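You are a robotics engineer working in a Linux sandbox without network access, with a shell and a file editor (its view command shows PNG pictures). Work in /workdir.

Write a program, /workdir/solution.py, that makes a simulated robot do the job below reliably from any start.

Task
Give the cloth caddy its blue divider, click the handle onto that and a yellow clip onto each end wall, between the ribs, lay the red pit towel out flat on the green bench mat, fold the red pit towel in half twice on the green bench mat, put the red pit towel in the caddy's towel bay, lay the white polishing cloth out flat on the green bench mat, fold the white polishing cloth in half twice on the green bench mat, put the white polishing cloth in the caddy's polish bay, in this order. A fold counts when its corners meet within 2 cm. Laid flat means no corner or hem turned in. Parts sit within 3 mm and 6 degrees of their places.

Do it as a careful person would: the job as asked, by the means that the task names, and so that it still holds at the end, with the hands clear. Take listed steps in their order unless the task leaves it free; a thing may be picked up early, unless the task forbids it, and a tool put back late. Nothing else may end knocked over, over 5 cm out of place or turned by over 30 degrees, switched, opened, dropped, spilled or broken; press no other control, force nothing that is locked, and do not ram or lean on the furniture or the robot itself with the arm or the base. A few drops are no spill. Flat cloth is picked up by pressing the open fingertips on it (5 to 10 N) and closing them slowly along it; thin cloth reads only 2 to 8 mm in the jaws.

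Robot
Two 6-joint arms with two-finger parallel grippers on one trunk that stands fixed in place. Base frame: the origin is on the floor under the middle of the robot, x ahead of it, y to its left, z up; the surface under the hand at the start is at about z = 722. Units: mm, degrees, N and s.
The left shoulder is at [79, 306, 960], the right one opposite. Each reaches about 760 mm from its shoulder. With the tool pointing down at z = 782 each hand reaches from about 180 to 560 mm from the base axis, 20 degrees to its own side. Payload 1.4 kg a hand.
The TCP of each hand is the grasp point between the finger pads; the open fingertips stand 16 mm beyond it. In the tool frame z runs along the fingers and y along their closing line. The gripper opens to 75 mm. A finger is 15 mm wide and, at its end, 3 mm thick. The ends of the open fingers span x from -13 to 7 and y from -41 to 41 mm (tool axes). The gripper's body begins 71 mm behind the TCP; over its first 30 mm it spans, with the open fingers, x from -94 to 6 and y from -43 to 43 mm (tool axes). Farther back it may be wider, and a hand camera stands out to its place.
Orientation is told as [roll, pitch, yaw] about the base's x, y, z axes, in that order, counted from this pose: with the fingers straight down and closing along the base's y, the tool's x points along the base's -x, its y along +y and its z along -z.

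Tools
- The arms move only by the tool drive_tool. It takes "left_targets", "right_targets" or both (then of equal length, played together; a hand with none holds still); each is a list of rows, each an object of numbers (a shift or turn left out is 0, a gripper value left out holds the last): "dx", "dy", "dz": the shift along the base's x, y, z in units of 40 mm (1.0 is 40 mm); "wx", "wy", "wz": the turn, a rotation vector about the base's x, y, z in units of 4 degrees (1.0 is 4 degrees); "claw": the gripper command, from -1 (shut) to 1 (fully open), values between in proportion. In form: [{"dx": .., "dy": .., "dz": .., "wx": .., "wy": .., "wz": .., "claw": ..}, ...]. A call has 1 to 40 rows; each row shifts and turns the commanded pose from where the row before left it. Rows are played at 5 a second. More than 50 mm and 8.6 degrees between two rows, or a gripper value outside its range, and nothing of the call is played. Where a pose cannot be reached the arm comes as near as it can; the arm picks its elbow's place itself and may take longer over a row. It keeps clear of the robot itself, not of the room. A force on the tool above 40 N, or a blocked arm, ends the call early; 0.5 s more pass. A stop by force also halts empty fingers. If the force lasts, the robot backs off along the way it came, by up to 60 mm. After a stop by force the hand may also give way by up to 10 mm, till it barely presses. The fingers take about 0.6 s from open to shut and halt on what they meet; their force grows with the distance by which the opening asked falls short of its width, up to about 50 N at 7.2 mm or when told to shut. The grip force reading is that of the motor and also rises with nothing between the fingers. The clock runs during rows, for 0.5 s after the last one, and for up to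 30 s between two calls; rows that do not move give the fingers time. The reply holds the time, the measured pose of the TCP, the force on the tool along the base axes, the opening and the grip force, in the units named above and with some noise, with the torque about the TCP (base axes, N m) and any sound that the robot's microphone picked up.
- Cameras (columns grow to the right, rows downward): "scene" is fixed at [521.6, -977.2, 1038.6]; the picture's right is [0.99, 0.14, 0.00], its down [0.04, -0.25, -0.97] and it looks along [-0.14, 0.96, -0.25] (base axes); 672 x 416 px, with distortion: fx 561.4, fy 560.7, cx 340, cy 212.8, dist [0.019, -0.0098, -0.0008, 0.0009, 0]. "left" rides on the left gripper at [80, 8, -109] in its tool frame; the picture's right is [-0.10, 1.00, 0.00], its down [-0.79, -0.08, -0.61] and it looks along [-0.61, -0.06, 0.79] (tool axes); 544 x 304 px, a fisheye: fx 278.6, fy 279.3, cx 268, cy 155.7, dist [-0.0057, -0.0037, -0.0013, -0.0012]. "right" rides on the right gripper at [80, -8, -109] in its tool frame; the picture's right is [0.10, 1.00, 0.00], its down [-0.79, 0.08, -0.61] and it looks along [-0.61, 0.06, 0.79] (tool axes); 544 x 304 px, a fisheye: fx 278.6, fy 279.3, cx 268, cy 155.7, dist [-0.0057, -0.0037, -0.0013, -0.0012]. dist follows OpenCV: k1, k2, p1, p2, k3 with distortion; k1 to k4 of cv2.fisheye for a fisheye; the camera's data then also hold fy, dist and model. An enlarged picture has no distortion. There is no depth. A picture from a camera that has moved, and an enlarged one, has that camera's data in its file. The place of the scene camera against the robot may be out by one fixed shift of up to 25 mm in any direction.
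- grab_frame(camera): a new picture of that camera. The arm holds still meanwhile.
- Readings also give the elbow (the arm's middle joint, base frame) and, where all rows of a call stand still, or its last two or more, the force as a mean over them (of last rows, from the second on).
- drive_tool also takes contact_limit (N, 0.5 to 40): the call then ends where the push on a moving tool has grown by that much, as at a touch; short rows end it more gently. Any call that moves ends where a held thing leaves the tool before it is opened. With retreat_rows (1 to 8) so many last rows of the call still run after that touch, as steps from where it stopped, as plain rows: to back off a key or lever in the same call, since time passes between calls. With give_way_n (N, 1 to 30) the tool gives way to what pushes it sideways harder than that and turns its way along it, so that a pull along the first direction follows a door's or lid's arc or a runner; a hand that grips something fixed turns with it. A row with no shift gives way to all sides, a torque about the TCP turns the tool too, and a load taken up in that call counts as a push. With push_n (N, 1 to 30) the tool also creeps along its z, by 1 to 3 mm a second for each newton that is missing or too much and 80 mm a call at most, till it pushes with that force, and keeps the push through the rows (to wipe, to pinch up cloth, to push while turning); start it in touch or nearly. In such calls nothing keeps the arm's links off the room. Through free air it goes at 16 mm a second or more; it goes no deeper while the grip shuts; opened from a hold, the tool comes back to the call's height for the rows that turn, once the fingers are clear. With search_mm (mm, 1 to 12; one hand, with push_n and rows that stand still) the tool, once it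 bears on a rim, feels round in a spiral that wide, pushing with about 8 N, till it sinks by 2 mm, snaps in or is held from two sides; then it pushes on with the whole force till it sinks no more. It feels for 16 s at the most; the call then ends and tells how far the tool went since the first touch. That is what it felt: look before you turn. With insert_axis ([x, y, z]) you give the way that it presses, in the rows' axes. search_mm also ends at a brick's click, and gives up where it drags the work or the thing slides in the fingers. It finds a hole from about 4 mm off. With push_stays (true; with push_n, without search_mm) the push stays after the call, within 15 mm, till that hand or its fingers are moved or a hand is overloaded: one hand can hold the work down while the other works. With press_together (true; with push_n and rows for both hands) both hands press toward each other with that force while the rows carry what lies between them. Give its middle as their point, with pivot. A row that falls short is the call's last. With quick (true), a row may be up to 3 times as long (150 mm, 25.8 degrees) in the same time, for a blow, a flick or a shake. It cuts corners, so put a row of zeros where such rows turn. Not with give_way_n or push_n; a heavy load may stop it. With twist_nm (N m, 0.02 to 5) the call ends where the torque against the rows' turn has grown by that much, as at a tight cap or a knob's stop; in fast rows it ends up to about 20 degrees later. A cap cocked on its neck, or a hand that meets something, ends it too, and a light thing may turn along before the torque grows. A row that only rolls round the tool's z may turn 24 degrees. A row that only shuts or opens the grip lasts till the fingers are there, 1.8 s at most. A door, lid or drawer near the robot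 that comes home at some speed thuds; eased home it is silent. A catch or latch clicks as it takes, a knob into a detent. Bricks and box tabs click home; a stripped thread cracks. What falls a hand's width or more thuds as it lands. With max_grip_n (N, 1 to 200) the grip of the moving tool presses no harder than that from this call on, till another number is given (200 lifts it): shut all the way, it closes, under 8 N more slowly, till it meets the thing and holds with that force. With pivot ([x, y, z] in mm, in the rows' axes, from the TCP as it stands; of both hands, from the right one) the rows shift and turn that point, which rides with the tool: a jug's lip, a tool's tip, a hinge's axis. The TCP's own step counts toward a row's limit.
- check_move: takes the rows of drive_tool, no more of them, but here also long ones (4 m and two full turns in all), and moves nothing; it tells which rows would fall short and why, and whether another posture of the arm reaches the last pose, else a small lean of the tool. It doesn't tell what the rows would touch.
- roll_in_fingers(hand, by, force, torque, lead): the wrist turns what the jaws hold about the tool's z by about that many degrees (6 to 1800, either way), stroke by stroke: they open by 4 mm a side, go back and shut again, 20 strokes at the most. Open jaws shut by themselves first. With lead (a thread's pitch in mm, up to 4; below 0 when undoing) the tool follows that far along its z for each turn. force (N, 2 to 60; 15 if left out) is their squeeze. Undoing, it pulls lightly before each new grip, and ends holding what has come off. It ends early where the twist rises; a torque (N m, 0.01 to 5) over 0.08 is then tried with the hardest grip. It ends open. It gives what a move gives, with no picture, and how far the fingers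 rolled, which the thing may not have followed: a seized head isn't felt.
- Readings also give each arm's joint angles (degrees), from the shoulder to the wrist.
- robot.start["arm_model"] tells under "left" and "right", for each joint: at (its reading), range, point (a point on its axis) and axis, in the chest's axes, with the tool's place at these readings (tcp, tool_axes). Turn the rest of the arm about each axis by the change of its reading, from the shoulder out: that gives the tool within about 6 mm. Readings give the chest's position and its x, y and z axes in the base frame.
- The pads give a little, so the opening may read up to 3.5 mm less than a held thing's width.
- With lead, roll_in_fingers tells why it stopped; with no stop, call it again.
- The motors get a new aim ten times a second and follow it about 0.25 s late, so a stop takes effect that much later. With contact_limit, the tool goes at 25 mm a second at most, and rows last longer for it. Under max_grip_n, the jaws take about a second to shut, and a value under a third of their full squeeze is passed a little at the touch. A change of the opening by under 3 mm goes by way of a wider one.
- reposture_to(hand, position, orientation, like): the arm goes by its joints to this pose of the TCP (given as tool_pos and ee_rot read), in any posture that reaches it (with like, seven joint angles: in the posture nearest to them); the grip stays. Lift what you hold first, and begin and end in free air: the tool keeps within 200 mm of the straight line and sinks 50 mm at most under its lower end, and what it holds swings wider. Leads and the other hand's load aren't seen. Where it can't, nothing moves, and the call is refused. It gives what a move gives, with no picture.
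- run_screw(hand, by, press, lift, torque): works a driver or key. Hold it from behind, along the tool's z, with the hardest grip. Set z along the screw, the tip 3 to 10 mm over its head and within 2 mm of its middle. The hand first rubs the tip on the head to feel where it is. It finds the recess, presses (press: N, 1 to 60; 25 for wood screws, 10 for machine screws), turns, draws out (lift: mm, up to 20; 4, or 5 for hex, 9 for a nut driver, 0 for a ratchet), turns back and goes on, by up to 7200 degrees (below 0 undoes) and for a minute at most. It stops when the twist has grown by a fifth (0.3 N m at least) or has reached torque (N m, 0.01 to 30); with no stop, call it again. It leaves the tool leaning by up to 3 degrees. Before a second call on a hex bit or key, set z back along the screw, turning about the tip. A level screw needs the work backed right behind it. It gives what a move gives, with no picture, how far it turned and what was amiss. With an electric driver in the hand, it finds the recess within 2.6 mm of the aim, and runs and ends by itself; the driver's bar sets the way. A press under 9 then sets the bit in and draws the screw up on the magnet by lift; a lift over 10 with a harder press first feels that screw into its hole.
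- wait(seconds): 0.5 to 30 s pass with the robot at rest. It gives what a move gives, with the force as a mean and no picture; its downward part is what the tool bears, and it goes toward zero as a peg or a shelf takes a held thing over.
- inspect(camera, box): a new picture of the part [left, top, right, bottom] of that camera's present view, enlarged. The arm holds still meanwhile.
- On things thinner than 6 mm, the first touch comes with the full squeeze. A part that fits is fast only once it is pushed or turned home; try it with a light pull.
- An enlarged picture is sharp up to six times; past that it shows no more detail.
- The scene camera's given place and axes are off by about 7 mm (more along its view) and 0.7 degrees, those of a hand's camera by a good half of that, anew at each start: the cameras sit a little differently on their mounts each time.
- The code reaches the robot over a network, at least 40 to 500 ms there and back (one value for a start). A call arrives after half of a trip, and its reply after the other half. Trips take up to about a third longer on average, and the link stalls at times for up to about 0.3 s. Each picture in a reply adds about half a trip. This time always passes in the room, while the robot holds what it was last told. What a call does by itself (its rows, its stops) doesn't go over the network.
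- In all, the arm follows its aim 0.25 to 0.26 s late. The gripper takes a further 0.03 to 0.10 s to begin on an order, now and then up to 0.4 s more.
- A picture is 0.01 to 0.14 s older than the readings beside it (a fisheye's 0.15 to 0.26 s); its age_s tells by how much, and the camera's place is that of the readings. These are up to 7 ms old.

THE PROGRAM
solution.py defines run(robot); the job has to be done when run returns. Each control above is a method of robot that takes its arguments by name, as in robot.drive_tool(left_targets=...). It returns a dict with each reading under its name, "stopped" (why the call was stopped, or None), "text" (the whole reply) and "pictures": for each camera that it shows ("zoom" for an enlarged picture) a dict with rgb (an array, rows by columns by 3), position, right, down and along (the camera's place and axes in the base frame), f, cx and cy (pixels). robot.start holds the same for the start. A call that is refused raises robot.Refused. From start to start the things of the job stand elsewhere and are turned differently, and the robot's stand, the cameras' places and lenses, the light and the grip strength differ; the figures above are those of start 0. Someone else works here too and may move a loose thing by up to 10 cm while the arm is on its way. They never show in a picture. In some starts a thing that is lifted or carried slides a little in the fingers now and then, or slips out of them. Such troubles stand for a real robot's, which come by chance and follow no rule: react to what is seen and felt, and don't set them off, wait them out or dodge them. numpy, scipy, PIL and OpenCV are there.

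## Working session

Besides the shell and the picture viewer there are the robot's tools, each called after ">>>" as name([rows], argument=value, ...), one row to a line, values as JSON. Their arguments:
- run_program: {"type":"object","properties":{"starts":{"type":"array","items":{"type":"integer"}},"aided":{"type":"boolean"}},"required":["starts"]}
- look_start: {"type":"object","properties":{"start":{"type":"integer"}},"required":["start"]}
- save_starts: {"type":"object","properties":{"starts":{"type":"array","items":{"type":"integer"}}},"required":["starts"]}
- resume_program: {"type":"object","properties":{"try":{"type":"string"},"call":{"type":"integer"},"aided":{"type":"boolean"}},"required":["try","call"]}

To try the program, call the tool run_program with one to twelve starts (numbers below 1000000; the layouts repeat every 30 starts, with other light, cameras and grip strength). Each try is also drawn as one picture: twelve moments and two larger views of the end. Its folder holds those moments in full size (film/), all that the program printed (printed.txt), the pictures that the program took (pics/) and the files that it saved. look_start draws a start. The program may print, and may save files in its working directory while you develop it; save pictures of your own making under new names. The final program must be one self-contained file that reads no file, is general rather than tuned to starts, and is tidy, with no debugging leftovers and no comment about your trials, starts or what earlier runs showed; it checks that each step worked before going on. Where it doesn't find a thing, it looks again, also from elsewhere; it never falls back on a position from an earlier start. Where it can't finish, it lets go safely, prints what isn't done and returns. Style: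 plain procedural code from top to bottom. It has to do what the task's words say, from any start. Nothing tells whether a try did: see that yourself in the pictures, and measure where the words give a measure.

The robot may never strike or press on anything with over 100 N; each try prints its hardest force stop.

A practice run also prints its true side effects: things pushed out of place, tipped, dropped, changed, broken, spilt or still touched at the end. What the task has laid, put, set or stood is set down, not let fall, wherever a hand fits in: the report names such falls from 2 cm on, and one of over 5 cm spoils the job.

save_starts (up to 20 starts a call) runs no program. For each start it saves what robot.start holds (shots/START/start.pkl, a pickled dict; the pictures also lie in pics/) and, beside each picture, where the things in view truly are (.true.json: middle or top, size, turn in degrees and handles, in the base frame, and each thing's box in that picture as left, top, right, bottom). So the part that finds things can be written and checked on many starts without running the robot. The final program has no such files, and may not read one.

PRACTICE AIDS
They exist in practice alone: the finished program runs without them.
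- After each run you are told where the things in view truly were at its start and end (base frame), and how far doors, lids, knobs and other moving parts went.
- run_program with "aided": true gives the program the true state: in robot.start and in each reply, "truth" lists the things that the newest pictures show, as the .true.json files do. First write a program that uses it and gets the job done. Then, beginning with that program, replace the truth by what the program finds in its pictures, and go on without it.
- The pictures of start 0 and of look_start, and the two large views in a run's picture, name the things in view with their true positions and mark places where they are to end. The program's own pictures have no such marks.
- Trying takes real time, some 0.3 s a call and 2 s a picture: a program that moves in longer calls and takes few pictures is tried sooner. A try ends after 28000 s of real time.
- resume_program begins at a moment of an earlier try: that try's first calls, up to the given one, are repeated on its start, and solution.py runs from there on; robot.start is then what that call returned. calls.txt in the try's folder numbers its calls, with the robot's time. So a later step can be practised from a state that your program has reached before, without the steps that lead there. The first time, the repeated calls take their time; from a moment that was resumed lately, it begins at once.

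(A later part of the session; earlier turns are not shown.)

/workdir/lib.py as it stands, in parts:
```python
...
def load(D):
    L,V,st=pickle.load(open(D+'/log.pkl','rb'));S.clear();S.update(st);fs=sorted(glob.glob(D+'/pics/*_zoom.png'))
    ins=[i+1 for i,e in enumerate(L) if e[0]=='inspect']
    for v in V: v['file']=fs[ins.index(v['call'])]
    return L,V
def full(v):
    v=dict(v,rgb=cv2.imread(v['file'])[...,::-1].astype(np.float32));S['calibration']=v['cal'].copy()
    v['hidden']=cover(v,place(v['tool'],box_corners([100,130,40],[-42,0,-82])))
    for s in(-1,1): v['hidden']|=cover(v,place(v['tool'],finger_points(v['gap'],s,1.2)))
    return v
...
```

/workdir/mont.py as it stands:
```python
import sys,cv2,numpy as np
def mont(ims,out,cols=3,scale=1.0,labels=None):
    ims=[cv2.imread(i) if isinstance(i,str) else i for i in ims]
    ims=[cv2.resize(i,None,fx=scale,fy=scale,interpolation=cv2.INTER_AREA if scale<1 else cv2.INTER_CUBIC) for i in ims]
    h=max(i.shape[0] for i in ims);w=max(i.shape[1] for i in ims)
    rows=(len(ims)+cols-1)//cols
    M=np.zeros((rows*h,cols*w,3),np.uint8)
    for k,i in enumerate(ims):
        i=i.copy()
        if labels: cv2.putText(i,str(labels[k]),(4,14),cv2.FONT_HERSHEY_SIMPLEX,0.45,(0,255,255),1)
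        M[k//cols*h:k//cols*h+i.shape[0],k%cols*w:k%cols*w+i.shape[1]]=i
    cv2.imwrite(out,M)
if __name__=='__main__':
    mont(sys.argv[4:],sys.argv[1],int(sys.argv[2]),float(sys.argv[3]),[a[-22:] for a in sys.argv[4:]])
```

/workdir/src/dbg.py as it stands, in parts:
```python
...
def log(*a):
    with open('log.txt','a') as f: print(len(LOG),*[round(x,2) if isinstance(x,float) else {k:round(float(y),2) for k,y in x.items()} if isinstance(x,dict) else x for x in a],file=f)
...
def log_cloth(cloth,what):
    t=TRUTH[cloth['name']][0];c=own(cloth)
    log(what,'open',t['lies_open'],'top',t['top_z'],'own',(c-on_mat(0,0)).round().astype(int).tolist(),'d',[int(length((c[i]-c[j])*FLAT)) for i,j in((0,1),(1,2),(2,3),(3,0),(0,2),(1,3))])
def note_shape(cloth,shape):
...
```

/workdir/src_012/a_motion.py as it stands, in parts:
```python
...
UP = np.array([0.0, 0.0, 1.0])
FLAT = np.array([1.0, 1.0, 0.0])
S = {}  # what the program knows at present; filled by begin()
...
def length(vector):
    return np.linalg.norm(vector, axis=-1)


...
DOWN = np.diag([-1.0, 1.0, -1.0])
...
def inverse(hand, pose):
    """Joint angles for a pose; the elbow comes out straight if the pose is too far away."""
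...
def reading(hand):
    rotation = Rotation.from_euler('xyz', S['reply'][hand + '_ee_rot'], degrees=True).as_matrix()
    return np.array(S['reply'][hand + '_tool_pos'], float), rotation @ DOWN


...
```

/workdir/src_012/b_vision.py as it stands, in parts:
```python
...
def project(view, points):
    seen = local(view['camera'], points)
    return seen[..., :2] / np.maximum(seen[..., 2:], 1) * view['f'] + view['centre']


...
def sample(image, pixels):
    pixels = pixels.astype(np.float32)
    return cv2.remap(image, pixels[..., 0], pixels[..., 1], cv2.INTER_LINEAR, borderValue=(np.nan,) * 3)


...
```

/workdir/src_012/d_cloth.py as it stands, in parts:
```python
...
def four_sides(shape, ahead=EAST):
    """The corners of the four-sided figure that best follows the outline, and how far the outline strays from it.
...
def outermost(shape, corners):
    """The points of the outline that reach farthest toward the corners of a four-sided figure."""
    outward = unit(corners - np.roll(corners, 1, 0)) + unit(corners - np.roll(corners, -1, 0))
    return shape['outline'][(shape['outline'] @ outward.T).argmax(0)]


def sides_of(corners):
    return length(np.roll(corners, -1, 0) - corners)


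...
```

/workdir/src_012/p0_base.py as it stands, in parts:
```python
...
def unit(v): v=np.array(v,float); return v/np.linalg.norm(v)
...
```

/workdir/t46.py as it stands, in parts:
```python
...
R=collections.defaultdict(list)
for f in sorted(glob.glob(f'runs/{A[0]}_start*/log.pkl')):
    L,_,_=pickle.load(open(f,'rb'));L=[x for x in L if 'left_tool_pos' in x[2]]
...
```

```bash
cd /workdir && grep -h "reposture\|refused" runs/012_start*/log.txt | cut -c1-100 | head -8; cat > t47.py <<'E'
import sys;A=sys.argv[1:];sys.argv=sys.argv[:1]
exec(open('/workdir/lib.py').read())
import glob
np.set_printoptions(precision=1,suppress=True,linewidth=200)
def rd(x,h): S['reply']=x[2];return reading(h)
for f in sorted(glob.glob('runs/012_start*/log.pkl')):
    L,_,_=pickle.load(open(f,'rb'));L=[x for x in L if 'left_tool_pos' in x[2]]
    for i,e in enumerate(L):
        if e[0]=='reposture_to':
            h=e[1]['hand'];a=rd(e,h);want=(np.array(e[1]['position']),Rotation.from_euler('xyz',e[1]['orientation'],degrees=True).as_matrix()@DOWN);D=[];E=[]
            for x in L[i+1:i+14]:
                if x[2]['stopped'] or x[4].split('>')[-1] in('insert','lower','press_home'): break
                c=x[3][h];D.append(np.abs(inverse(h,rd(x,h))-inverse(h,c)).max());E.append(np.abs(inverse(h,rd(x,h))-inverse(h,(c[0]+a[0]-want[0],c[1]@want[1].T@a[1]))).max())
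            if D: print(f[5:16],h,inverse(h,a)-inverse(h,want),'asked %.1f measured %.1f'%(np.median(D),np.median(E)),round(e[2]['time_s']-L[i-1][2]['time_s'],1))
E
python3 t47.py
```

```text
61 reposture [-4.4 -4.4 -2.8]
109 reposture [-1.9 -1.4  1.5]
158 reposture [-2.1  0.6  9.0]
192 reposture [-2.9  2.7 10.4]
238 reposture [-4.2  3.0 -3.0]
117 reposture [-0.1  0.0 10.6]
132 reposture [-2.4  1.7  7.2]
145 reposture [-2.6  2.7  5.1]
012_start40 left [-0.1  0.5  1.6 -1.4 -0.0 -0.0] asked 1.3 measured 2.8 0.8
012_start40 left [ 0.0  1.0  1.3 -1.7  0.0  0.0] asked 1.2 measured 1.9 0.8
012_start40 left [ 0.1  1.8  1.1 -1.3  0.0  0.0] asked 1.5 measured 3.9 0.9
012_start47 left [ 0.0  0.8  0.6 -1.1  0.0 -0.0] asked 1.4 measured 1.9 0.8
012_start47 left [-0.0  1.2  0.7 -0.8 -0.1  0.0] asked 1.5 measured 2.7 0.8
012_start47 left [ 0.0  1.3  1.2 -1.5  0.1  0.1] asked 1.2 measured 2.4 0.8
012_start59 left [ 0.0  1.1  0.9 -0.9  0.0  0.1] asked 0.9 measured 1.4 0.8
012_start59 left [ 0.1  0.9  1.3 -1.5 -0.1  0.1] asked 1.5 measured 2.0 0.8
012_start59 left [-0.0  0.5  0.9 -1.3 -0.1 -0.0] asked 1.3 measured 2.3 0.8
012_start59 left [-0.0  1.3  1.0 -1.2  0.2 -0.0] asked 1.0 measured 1.8 0.8
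012_start59 left [ 0.0  1.6  1.1 -1.2 -0.1 -0.0] asked 1.4 measured 2.4 0.8
```

```bash
cd /workdir && cat lib.py | head -24 && cat > t48.py <<'E'
import sys;A=sys.argv[1:];sys.argv=sys.argv[:1]
exec(open('/workdir/lib.py').read())
import glob
np.set_printoptions(precision=0,suppress=True,linewidth=200)
for D in sorted(glob.glob(f'runs/{A[0]}_start*')):
    if not os.path.isdir(D): continue
    L,Vs=load(D)
    for v in Vs:
        if 'cloth' in v and v['cloth']['truth']['lies_open']>.925:
            c=v['cloth'];sh=dict(outline=c['outline']);q,st=four_sides(sh);P=outermost(sh,q);o=c['own'][[length((c['own']-p)*FLAT).argmin() for p in P]]
            w=full(v);O=c['outline'];n=np.cross(unit(np.roll(O,-6,0)-np.roll(O,6,0)),UP);lum=cv2.GaussianBlur(w['rgb'].sum(2),(0,0),.8)
            a,b=(sample(lum,project(w,(O+d*n)[None]))[0] for d in(5,16));sd=np.log(b/a)
            sh_=[[100*np.nanmedian(sd[length(O-(P[i]*(1-t)+P[(i+1)%4]*t))<25]) for t in(.12,.88)] for i in(1,3)]
            I=lambda x:str(np.nan_to_num(np.round(x)).astype(int).tolist()).replace(' ','')
            print(D[14:],v['call'],c['colour'][0],'cam',I(v['camera'][0]-P.mean(0)),'seen',I(sides_of(P)),'true',I(sides_of(o)),'top',int(c['truth']['top_z']-724),'stray',int(st),'shadow',I(sh_))
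E
python3 t48.py 012 2>&1 | grep -v Warn
```

```text
import glob,pickle,os,sys,json
from mont import mont
exec(''.join(open(f).read() for f in sorted(glob.glob('/workdir/src/[a-d]_*.py'))))
np.set_printoptions(suppress=True,linewidth=200,precision=1,floatmode='fixed')
def load(D):
    L,V,st=pickle.load(open(D+'/log.pkl','rb'));S.clear();S.update(st);fs=sorted(glob.glob(D+'/pics/*_zoom.png'))
    ins=[i+1 for i,e in enumerate(L) if e[0]=='inspect']
    for v in V: v['file']=fs[ins.index(v['call'])]
    return L,V
def full(v):
    v=dict(v,rgb=cv2.imread(v['file'])[...,::-1].astype(np.float32));S['calibration']=v['cal'].copy()
    v['hidden']=cover(v,place(v['tool'],box_corners([100,130,40],[-42,0,-82])))
    for s in(-1,1): v['hidden']|=cover(v,place(v['tool'],finger_points(v['gap'],s,1.2)))
    return v
def dots(im,v,P,col,r=1):
    for u in project(v,np.reshape(P,(-1,3))):
        if abs(u).max()<2000: cv2.circle(im,tuple((u*8).round().astype(int).tolist()),int(r*8),col,-1,cv2.LINE_AA,3)
def overlay(v):
    v=full(v);im=cv2.imread(v['file'])
    for n,c,e in LANDMARKS: e=placed_edges(frame(n),e);dots(im,v,e[in_sight(v,c,e),0],(0,0,255),.7)
    cv2.drawContours(im,cv2.findContours(np.uint8(v['hidden']),0,1)[0],-1,(255,0,255))
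    for n,p in v.get('parts',[]): dots(im,v,placed_edges(p,part_edges(n))[:,0],(255,0,0) if n!='divider' else (0,255,255),.7)
    return im
33 60 w cam [-176,-51,413] seen [247,255,235,252] true [243,254,241,236] top 21 stray 7 shadow [[6,-10],[8,3]]
33 69 w cam [-171,-44,416] seen [255,244,250,251] true [256,245,253,253] top 24 stray 15 shadow [[-2,-7],[1,9]]
33 73 w cam [-128,-23,383] seen [255,254,254,243] true [256,255,256,245] top 14 stray 6 shadow [[7,1],[-1,2]]
35 48 r cam [-133,-47,386] seen [246,253,256,254] true [247,253,255,242] top 25 stray 10 shadow [[22,15],[10,22]]
35 58 r cam [-138,-45,386] seen [248,247,242,256] true [247,248,243,257] top 15 stray 7 shadow [[11,14],[10,12]]
35 62 r cam [-146,-44,388] seen [256,251,250,253] true [256,252,250,253] top 14 stray 9 shadow [[13,13],[9,8]]
35 164 w cam [-150,-49,391] seen [255,243,254,255] true [253,245,257,254] top 19 stray 6 shadow [[6,3],[-1,21]]
35 178 w cam [-150,-53,389] seen [255,252,246,248] true [255,255,249,248] top 10 stray 5 shadow [[2,0],[7,5]]
36 65 w cam [-168,-35,378] seen [256,249,252,248] true [252,246,254,249] top 12 stray 7 shadow [[9,2],[35,-17]]
36 74 w cam [-167,-35,378] seen [236,249,253,252] true [238,249,254,252] top 14 stray 7 shadow [[10,0],[29,8]]
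36 78 w cam [-179,-40,379] seen [240,254,255,256] true [254,253,257,256] top 10 stray 4 shadow [[11,6],[1,-58]]
36 87 w cam [-182,-41,379] seen [230,252,254,256] true [236,252,255,256] top 14 stray 6 shadow [[7,6],[0,-68]]
36 89 w cam [-182,-41,379] seen [229,252,254,256] true [236,252,255,256] top 14 stray 6 shadow [[8,6],[0,-77]]
36 165 r cam [-214,42,380] seen [251,244,204,256] true [248,208,203,256] top 22 stray 22 shadow [[18,17],[3,12]]
36 172 r cam [-125,-38,376] seen [233,257,248,265] true [221,259,246,256] top 24 stray 7 shadow [[11,11],[11,16]]
36 176 r cam [-120,-35,378] seen [256,255,253,257] true [256,255,254,259] top 9 stray 6 shadow [[16,12],[10,9]]
40 288 r cam [-131,-27,384] seen [233,256,254,251] true [216,259,255,248] top 25 stray 7 shadow [[11,11],[10,24]]
40 292 r cam [-122,-23,388] seen [245,255,257,258] true [233,257,257,253] top 20 stray 6 shadow [[9,13],[10,12]]
40 299 r cam [-122,-23,385] seen [251,254,253,256] true [253,253,254,258] top 8 stray 4 shadow [[8,12],[11,13]]
41 67 w cam [-142,-25,386] seen [256,253,254,229] true [240,254,255,233] top 20 stray 9 shadow [[1,-3],[1,16]]
41 85 w cam [-144,-31,384] seen [247,254,258,244] true [250,256,254,240] top 16 stray 7 shadow [[3,2],[4,9]]
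48 56 r cam [-178,-71,420] seen [253,249,256,250] true [257,249,258,251] top 13 stray 6 shadow [[7,4],[9,6]]
48 131 w cam [-99,-46,386] seen [258,243,246,247] true [255,238,249,243] top 23 stray 10 shadow [[8,-7],[4,4]]
48 138 w cam [-111,-39,386] seen [245,253,257,242] true [247,253,253,242] top 10 stray 9 shadow [[-3,-4],[18,16]]
48 142 w cam [-144,-37,375] seen [245,253,257,242] true [247,253,254,243] top 10 stray 8 shadow [[-4,-5],[20,17]]
48 151 w cam [-144,-35,375] seen [246,252,258,243] true [249,252,255,243] top 10 stray 9 shadow [[-3,-4],[16,18]]
48 155 w cam [-163,-41,378] seen [246,254,258,234] true [249,254,257,236] top 13 stray 10 shadow [[7,-5],[38,-21]]
48 197 w cam [-85,-18,343] seen [234,252,254,249] true [234,253,254,251] top 12 stray 6 shadow [[3,-4],[35,6]]
55 56 w cam [-129,-4,385] seen [257,245,253,256] true [254,247,256,255] top 19 stray 15 shadow [[0,39],[4,6]]
55 58 w cam [-129,-4,385] seen [256,245,253,256] true [254,247,256,255] top 19 stray 14 shadow [[0,40],[3,5]]
55 68 w cam [-151,-2,383] seen [246,257,234,246] true [245,259,211,246] top 25 stray 9 shadow [[0,-2],[9,4]]
55 72 w cam [-141,1,385] seen [247,257,239,249] true [249,258,228,248] top 20 stray 9 shadow [[-1,0],[11,6]]
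55 82 w cam [-130,-2,385] seen [248,245,250,250] true [251,246,251,252] top 19 stray 16 shadow [[0,32],[2,5]]
55 84 w cam [-130,-2,385] seen [249,245,249,250] true [251,246,251,252] top 19 stray 16 shadow [[0,32],[1,5]]
55 170 r cam [-156,1,386] seen [254,256,249,244] true [251,257,249,243] top 10 stray 7 shadow [[12,12],[8,7]]
55 174 r cam [-146,-2,384] seen [259,257,257,253] true [256,256,256,252] top 11 stray 2 shadow [[12,15],[6,8]]
84 82 w cam [-102,-46,386] seen [227,254,200,255] true [229,256,220,253] top 22 stray 4 shadow [[-65,0],[28,19]]
```

```bash
cd /workdir && grep -n "margin\|span" src_009/d_cloth.py src_011/d_cloth.py src/e5.py src/e6.py src/e7.py | cut -c1-210 | head -24; ls runs | sed 's/_start.*//' | uniq -c | tr '\n' ' '; cat t42.py | head -30
```

```text
src_009/d_cloth.py:161:def pinch_point(shape, target, heading, gap, margin):
src_009/d_cloth.py:165:    points = points[np.minimum(depth_at(shape, points + across), depth_at(shape, points - across)) >= margin]
src_009/d_cloth.py:169:def tip_pinches(hand, shape, tip, gap, margin=8):
src_009/d_cloth.py:173:        point = pinch_point(shape, tip['point'], heading, gap, margin)
src_011/d_cloth.py:5:V = dict(span=36, margin=7, force=6, shift=1, release='iron', iron=2, stroke=0, height=14, drag=70, tug=2, edge=5, thrust=2, bite=30, h2=7, h4=12, style='diag')
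src_011/d_cloth.py:327:def pinch_point(shape, target, across, margin):
src_011/d_cloth.py:330:    points = points[np.minimum(depth_at(shape, points + across), depth_at(shape, points - across)) >= margin]
src_011/d_cloth.py:334:def tip_pinches(hand, shape, tip, span, margin):
src_011/d_cloth.py:338:        across = yaw(angle) @ tip['inward'] * span / 2
src_011/d_cloth.py:339:        point = pinch_point(shape, tip['point'], across, margin)
src_011/d_cloth.py:366:    ways = {hand: [tip_pinches(hand, shape, tip, V['span'], V['margin']) for tip in tips_seen] for hand in SIDE}
src_011/d_cloth.py:464:def top_pinches(hand, point, outward, span, slack):
src_011/d_cloth.py:467:            for touch in touches(hand, point - yaw(off) @ outward * span / 2, point + yaw(off) @ outward * span / 2)]
src_011/d_cloth.py:516:                 tip_pinches(hand, shape, {'point': corner, 'inward': unit(corners.mean(0) - corner)}, V['span'], V['margin'])]
src/e7.py:17:    if shape['open']>.7: V.update(style=RNG.choice(['along','across','diag','trans']),span=RNG.choice([27,35]),margin=RNG.choice([3,6]),release=RNG.choice(['plain','iron']),stroke=RNG.choice([0,15]
src/e7.py:18:    else: V.update(style=RNG.choice(['across','diag']),span=36,margin=7,release='iron',stroke=10,height=14)
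src/e7.py:19:    log('--- op',n,S['reply']['time_s'],*[V[k] for k in('style','span','margin','release','stroke','height')])
src/e7.py:37:    log('===== fold',S['reply']['time_s'],V['fold']);V.update(style=V.get('fs'),span=30,margin=4,release=V['fr'],stroke=4)
      1 003       4 004      10 005      12 006      12 007       8 008      12 009       6 010      12 011      12 012       1 013       1 014 import glob,re,pickle,numpy as np,collections
R=[]
for D in sorted(glob.glob('runs/0*_start*')):
    if int(D[5:8])<8: continue
    try: L=pickle.load(open(D+'/log.pkl','rb'))[0];lines=open(D+'/log.txt').read().split('\n')
    except Exception as e: continue
    op=0;pend=[];lastfail=-9
    for l in lines:
        m=re.search(r'true open ([\d.]+)',l)
        if m: op=float(m[1]);again=0
        m=re.match(r'(\d+) shut (\w+) open ([\d.-]+) tilt (\d+).*?Fz ([\d.-]+)',l)
        if m:
            n=int(m[1]);h=m[2]
            k=n-1
            while k>0 and L[k-1][2].get(h+'_opening',0)<20: k-=1
            pend.append(dict(D=D[5:],n=n,h=h,tilt=int(m[4]),fz=float(m[5]),gap=L[k-1][2][h+'_opening'],who=[w for w in L[n-1][4].split('>') if w not in('do','lay_flat','pinch_up')][-1:],op=op,again=again))
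        m=re.match(r'\d+ lifted \[([\d., -]+)\]',l)
        if m and pend:
            for p,o in zip(pend,m[1].split(',')): p['got']=float(o);R.append(p)
            pend=[];again=1
print(len(R));pickle.dump(R,open('pinches.pkl','wb'))
T=collections.defaultdict(list)
for p in R:
    T[(p['D'][:3],str(p['who']),p['op']>.85,p['again'])].append('%s%d/%d%s'%(p['h'][0],p['gap'],p['tilt'],'' if p['got']>.9 else 'X'))
for k in sorted(T):
    v=T[k];print(k,len(v),sum('X' in x for x in v),' '.join(x for x in v if 'X' in x)[:100])
```

```bash
cd /workdir && grep -n -B3 -A12 "V\['edge'\]" src_011/d_cloth.py | cut -c1-200 | head -50; sed -n 2,15p src/e7.py | cut -c1-220; for d in runs/011_start*/; do awk '/===== (fold2|stow)/{f=1;print} /===== fold /||/--- op/{f=0} f&&/shut|placed|  true|over bay|stowed/{print}' $d/log.txt | sed -E 's/own \[\[.*\]\] d/d/; s/ tilt.*Fz/ Fz/; s/, /,/g' | cut -c1-125 | head -12; done | head -70
```

```text
470-def edge_pinches(hand, point, outward, bite, thickness, slack, inset=0):
471-    """The ways to pinch up all layers at a point of the outline: one finger comes down beside the cloth, the other on it."""
472-    hub = point - inset * outward
473:    return [dict(touch, cost=touch['cost'] + (off / 25) ** 2, tip=point, force=V['edge'], thrust=V['thrust']) for off in range(-slack, slack + 1, 15)
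474-            for touch in touches(hand, hub - yaw(off) @ outward * (bite - inset) + thickness * UP, hub + yaw(off) @ outward * (7 + inset))]
475-
476-
477-def fold_by_ridge(cloth, pinches, swing, end, way):
478-    """Pinches up the fold's line, lifts it till the halves hang together and lays them down with the fold at an end point."""
479-    if not pinch_up(pinches):
480-        return
481-    middle, drop = np.mean([pinch['held'] for pinch in pinches], 0), cloth['side'] / 2 - 8
482-    shift_hands(SIDE, (drop - 2) * UP, 20)
483-    play()
484-    note_cloth(cloth, 'draped')
485-    ends = {pinch['hand']: (end + swing @ (pinch['held'] - middle), swing @ upright(pinch['pose'][1])) for pinch in pinches}
RED=dict(name='red pit towel',colour='red',side=260.,bay='towel');WHITE=dict(name='white polishing cloth',colour='white',side=250.,bay='polish')
PLAN={2:(RED,dict(fold='hem',fs='along',fold2='two',stow='two',fr='plain')),
      3:(RED,dict(fold='drape',fold2='one',stow='corner',fr='plain',tug=4)),
      25:(RED,dict(fold='along',fold2='two',stow='side',fr='iron',h2=4)),
      18:(RED,dict(fold='hem',fs='trans',fold2='drape',stow='two',fr='iron',h2=10,tug=0.5)),
      6:(WHITE,dict(fold='drape',fold2='two',stow='two',fr='plain')),
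      4:(WHITE,dict(fold='hem',fs='along',fold2='one',stow='side',fr='iron',tug=4)),
      24:(WHITE,dict(fold='drape',fold2='drape',stow='corner',fr='plain',h2=4,tug=0.5)),
      5:(WHITE,dict(fold='hem',fs='along',fold2='two',stow='two',fr='plain',h2=10)),
      7:(WHITE,dict(fold='along',fold2='two',stow='corner',fr='iron'))}
def assemble():
    clear_way();change_to('right');calibrate_on('right', 'caddy', [(190, -20, 40)], False)
    for h,n,e in(('right','divider',0),('left','handle',0),('left','clip',-1),('left','clip',1)):
        log('=====',n,e,S['reply']['time_s']);mount(h,n,e)
143 ===== fold2 382.0 drape
145 shut left open 29.5 Fz 8.9
145 shut right open 31.0 Fz 6.9
147 shut left open 39.8 Fz 11.5
151 placed [([-52,85,13],3.1),([-33,-9,17],3.0)] own [[107,18,3],[70,119,5],[44,117,3],[38,-32,3]]
154   true open 0.34 top 781.0 d [103,25,148,79,114,150]
157 ===== stow 419.3 two
159 shut left open 4.5 Fz 19.5
159 shut right open 0.1 Fz 10.6
161 shut right open 0.1 Fz 11.3
167 stowed open 0.35 top 781.0 d [106,35,142,79,111,155]
143 ===== fold2 345.7 two
145 shut left open 3.1 Fz 12.5
145 shut right open 0.0 Fz 5.9
147 shut right open 0.0 Fz 7.4
151   true open 0.53 top 745.0 d [240,66,238,61,255,238]
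153 shut left open 3.7 Fz 12.6
153 shut right open 3.0 Fz 7.3
156 placed [([-146,-101,36],4.3),([-60,-104,37],2.9)] own [[-27,-12,26],[-109,-115,3],[-174,-126,6],[-146,-102,34]]
159   true open 0.3 top 774.0 d [129,65,25,190,185,62]
162 ===== stow 404.3 two
164 shut left open 22.9 Fz 1.4
164 shut right open 22.6 Fz 4.2
80 ===== fold2 172.5 two
82 shut left open 3.3 Fz 9.5
82 shut right open 3.8 Fz 8.9
85 placed [([-98,-85,31],2.9),([-5,-91,35],3.8)] own [[-3,-96,45],[11,-100,6],[28,-82,3],[-8,-86,35]]
88   true open 0.31 top 764.0 d [62,24,65,16,80,48]
91 ===== stow 203.8 side
93 shut right open 5.0 Fz 6.1
96 over bay open 0.16 top 981.0 d [85,63,115,15,102,101]
97 placed [([151,270,24],4.1)] own [[165,290,45],[164,323,7],[166,351,24],[148,293,57]]
102 stowed open 0.27 top 801.0 d [40,28,62,2,63,39]
113 ===== fold2 289.4 one
115 shut right open 8.3 Fz 9.0
118 placed [([-9,107,36],4.3)] own [[29,93,45],[16,89,34],[32,132,3],[36,132,12]]
121   true open 0.28 top 768.0 d [18,5,4,12,14,6]
124 ===== stow 311.6 corner
126 shut right open 6.5 Fz 6.9
129 over bay open 0.19 top 985.0 d [8,133,127,8,134,7]
130 placed [([151,313,29],5.9)] own [[145,309,48],[148,302,43],[190,273,7],[155,308,30]]
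135 stowed open 0.29 top 759.0 d [15,44,52,7,58,9]
133 ===== fold2 357.8 one
135 shut right open 2.4 Fz 16.7
138 placed [([-69,118,32],2.7)] own [[-68,116,11],[-51,129,6],[-102,119,10],[-46,119,39]]
141   true open 0.22 top 760.0 d [20,58,62,23,39,15]
144 ===== stow 382.4 side
146 shut right open 3.2 Fz 7.6
149 over bay open 0.23 top 917.0 d [163,52,108,46,153,117]
150 placed [([-85,301,31],3.2)] own [[-88,282,25],[-50,145,14],[-101,151,14],[-64,294,34]]
155 stowed open 0.28 top 777.0 d [144,51,165,37,133,167]
140 ===== fold2 340.9 two
142 shut left open 35.2 Fz 8.9
142 shut right open 35.5 Fz 6.3
145 placed [([-149,-78,45],0.8),([-62,-100,37],1.5)] own [[-114,-23,19],[-105,-100,3],[-174,-90,23],[-141,-73,41]]
148   true open 0.29 top 758.0 d [67,76,36,29,9,55]
151 ===== stow 373.0 two
153 shut left open 0.0 Fz 13.2
153 shut right open 0.0 Fz 27.2
155 shut left open 0.0 Fz 19.8
155 shut right open 0.0 Fz 28.4
161 stowed open 0.29 top 758.0 d [69,80,41,35,11,51]
96 ===== fold2 252.5 two
100   true open 0.49 top 740.0 d [249,16,247,13,260,236]
102 shut left open 2.5 Fz 11.3
102 shut right open 1.1 Fz 6.9
105 placed [([-118,-77,22],2.5),([-35,-90,31],1.0)] own [[-24,-108,7],[-104,-74,3],[-29,-91,32],[-24,-103,9]]
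108   true open 0.27 top 765.0 d [86,89,11,6,5,84]
111 ===== stow 295.9 two
113 shut left open 1.6 Fz 8.0
```

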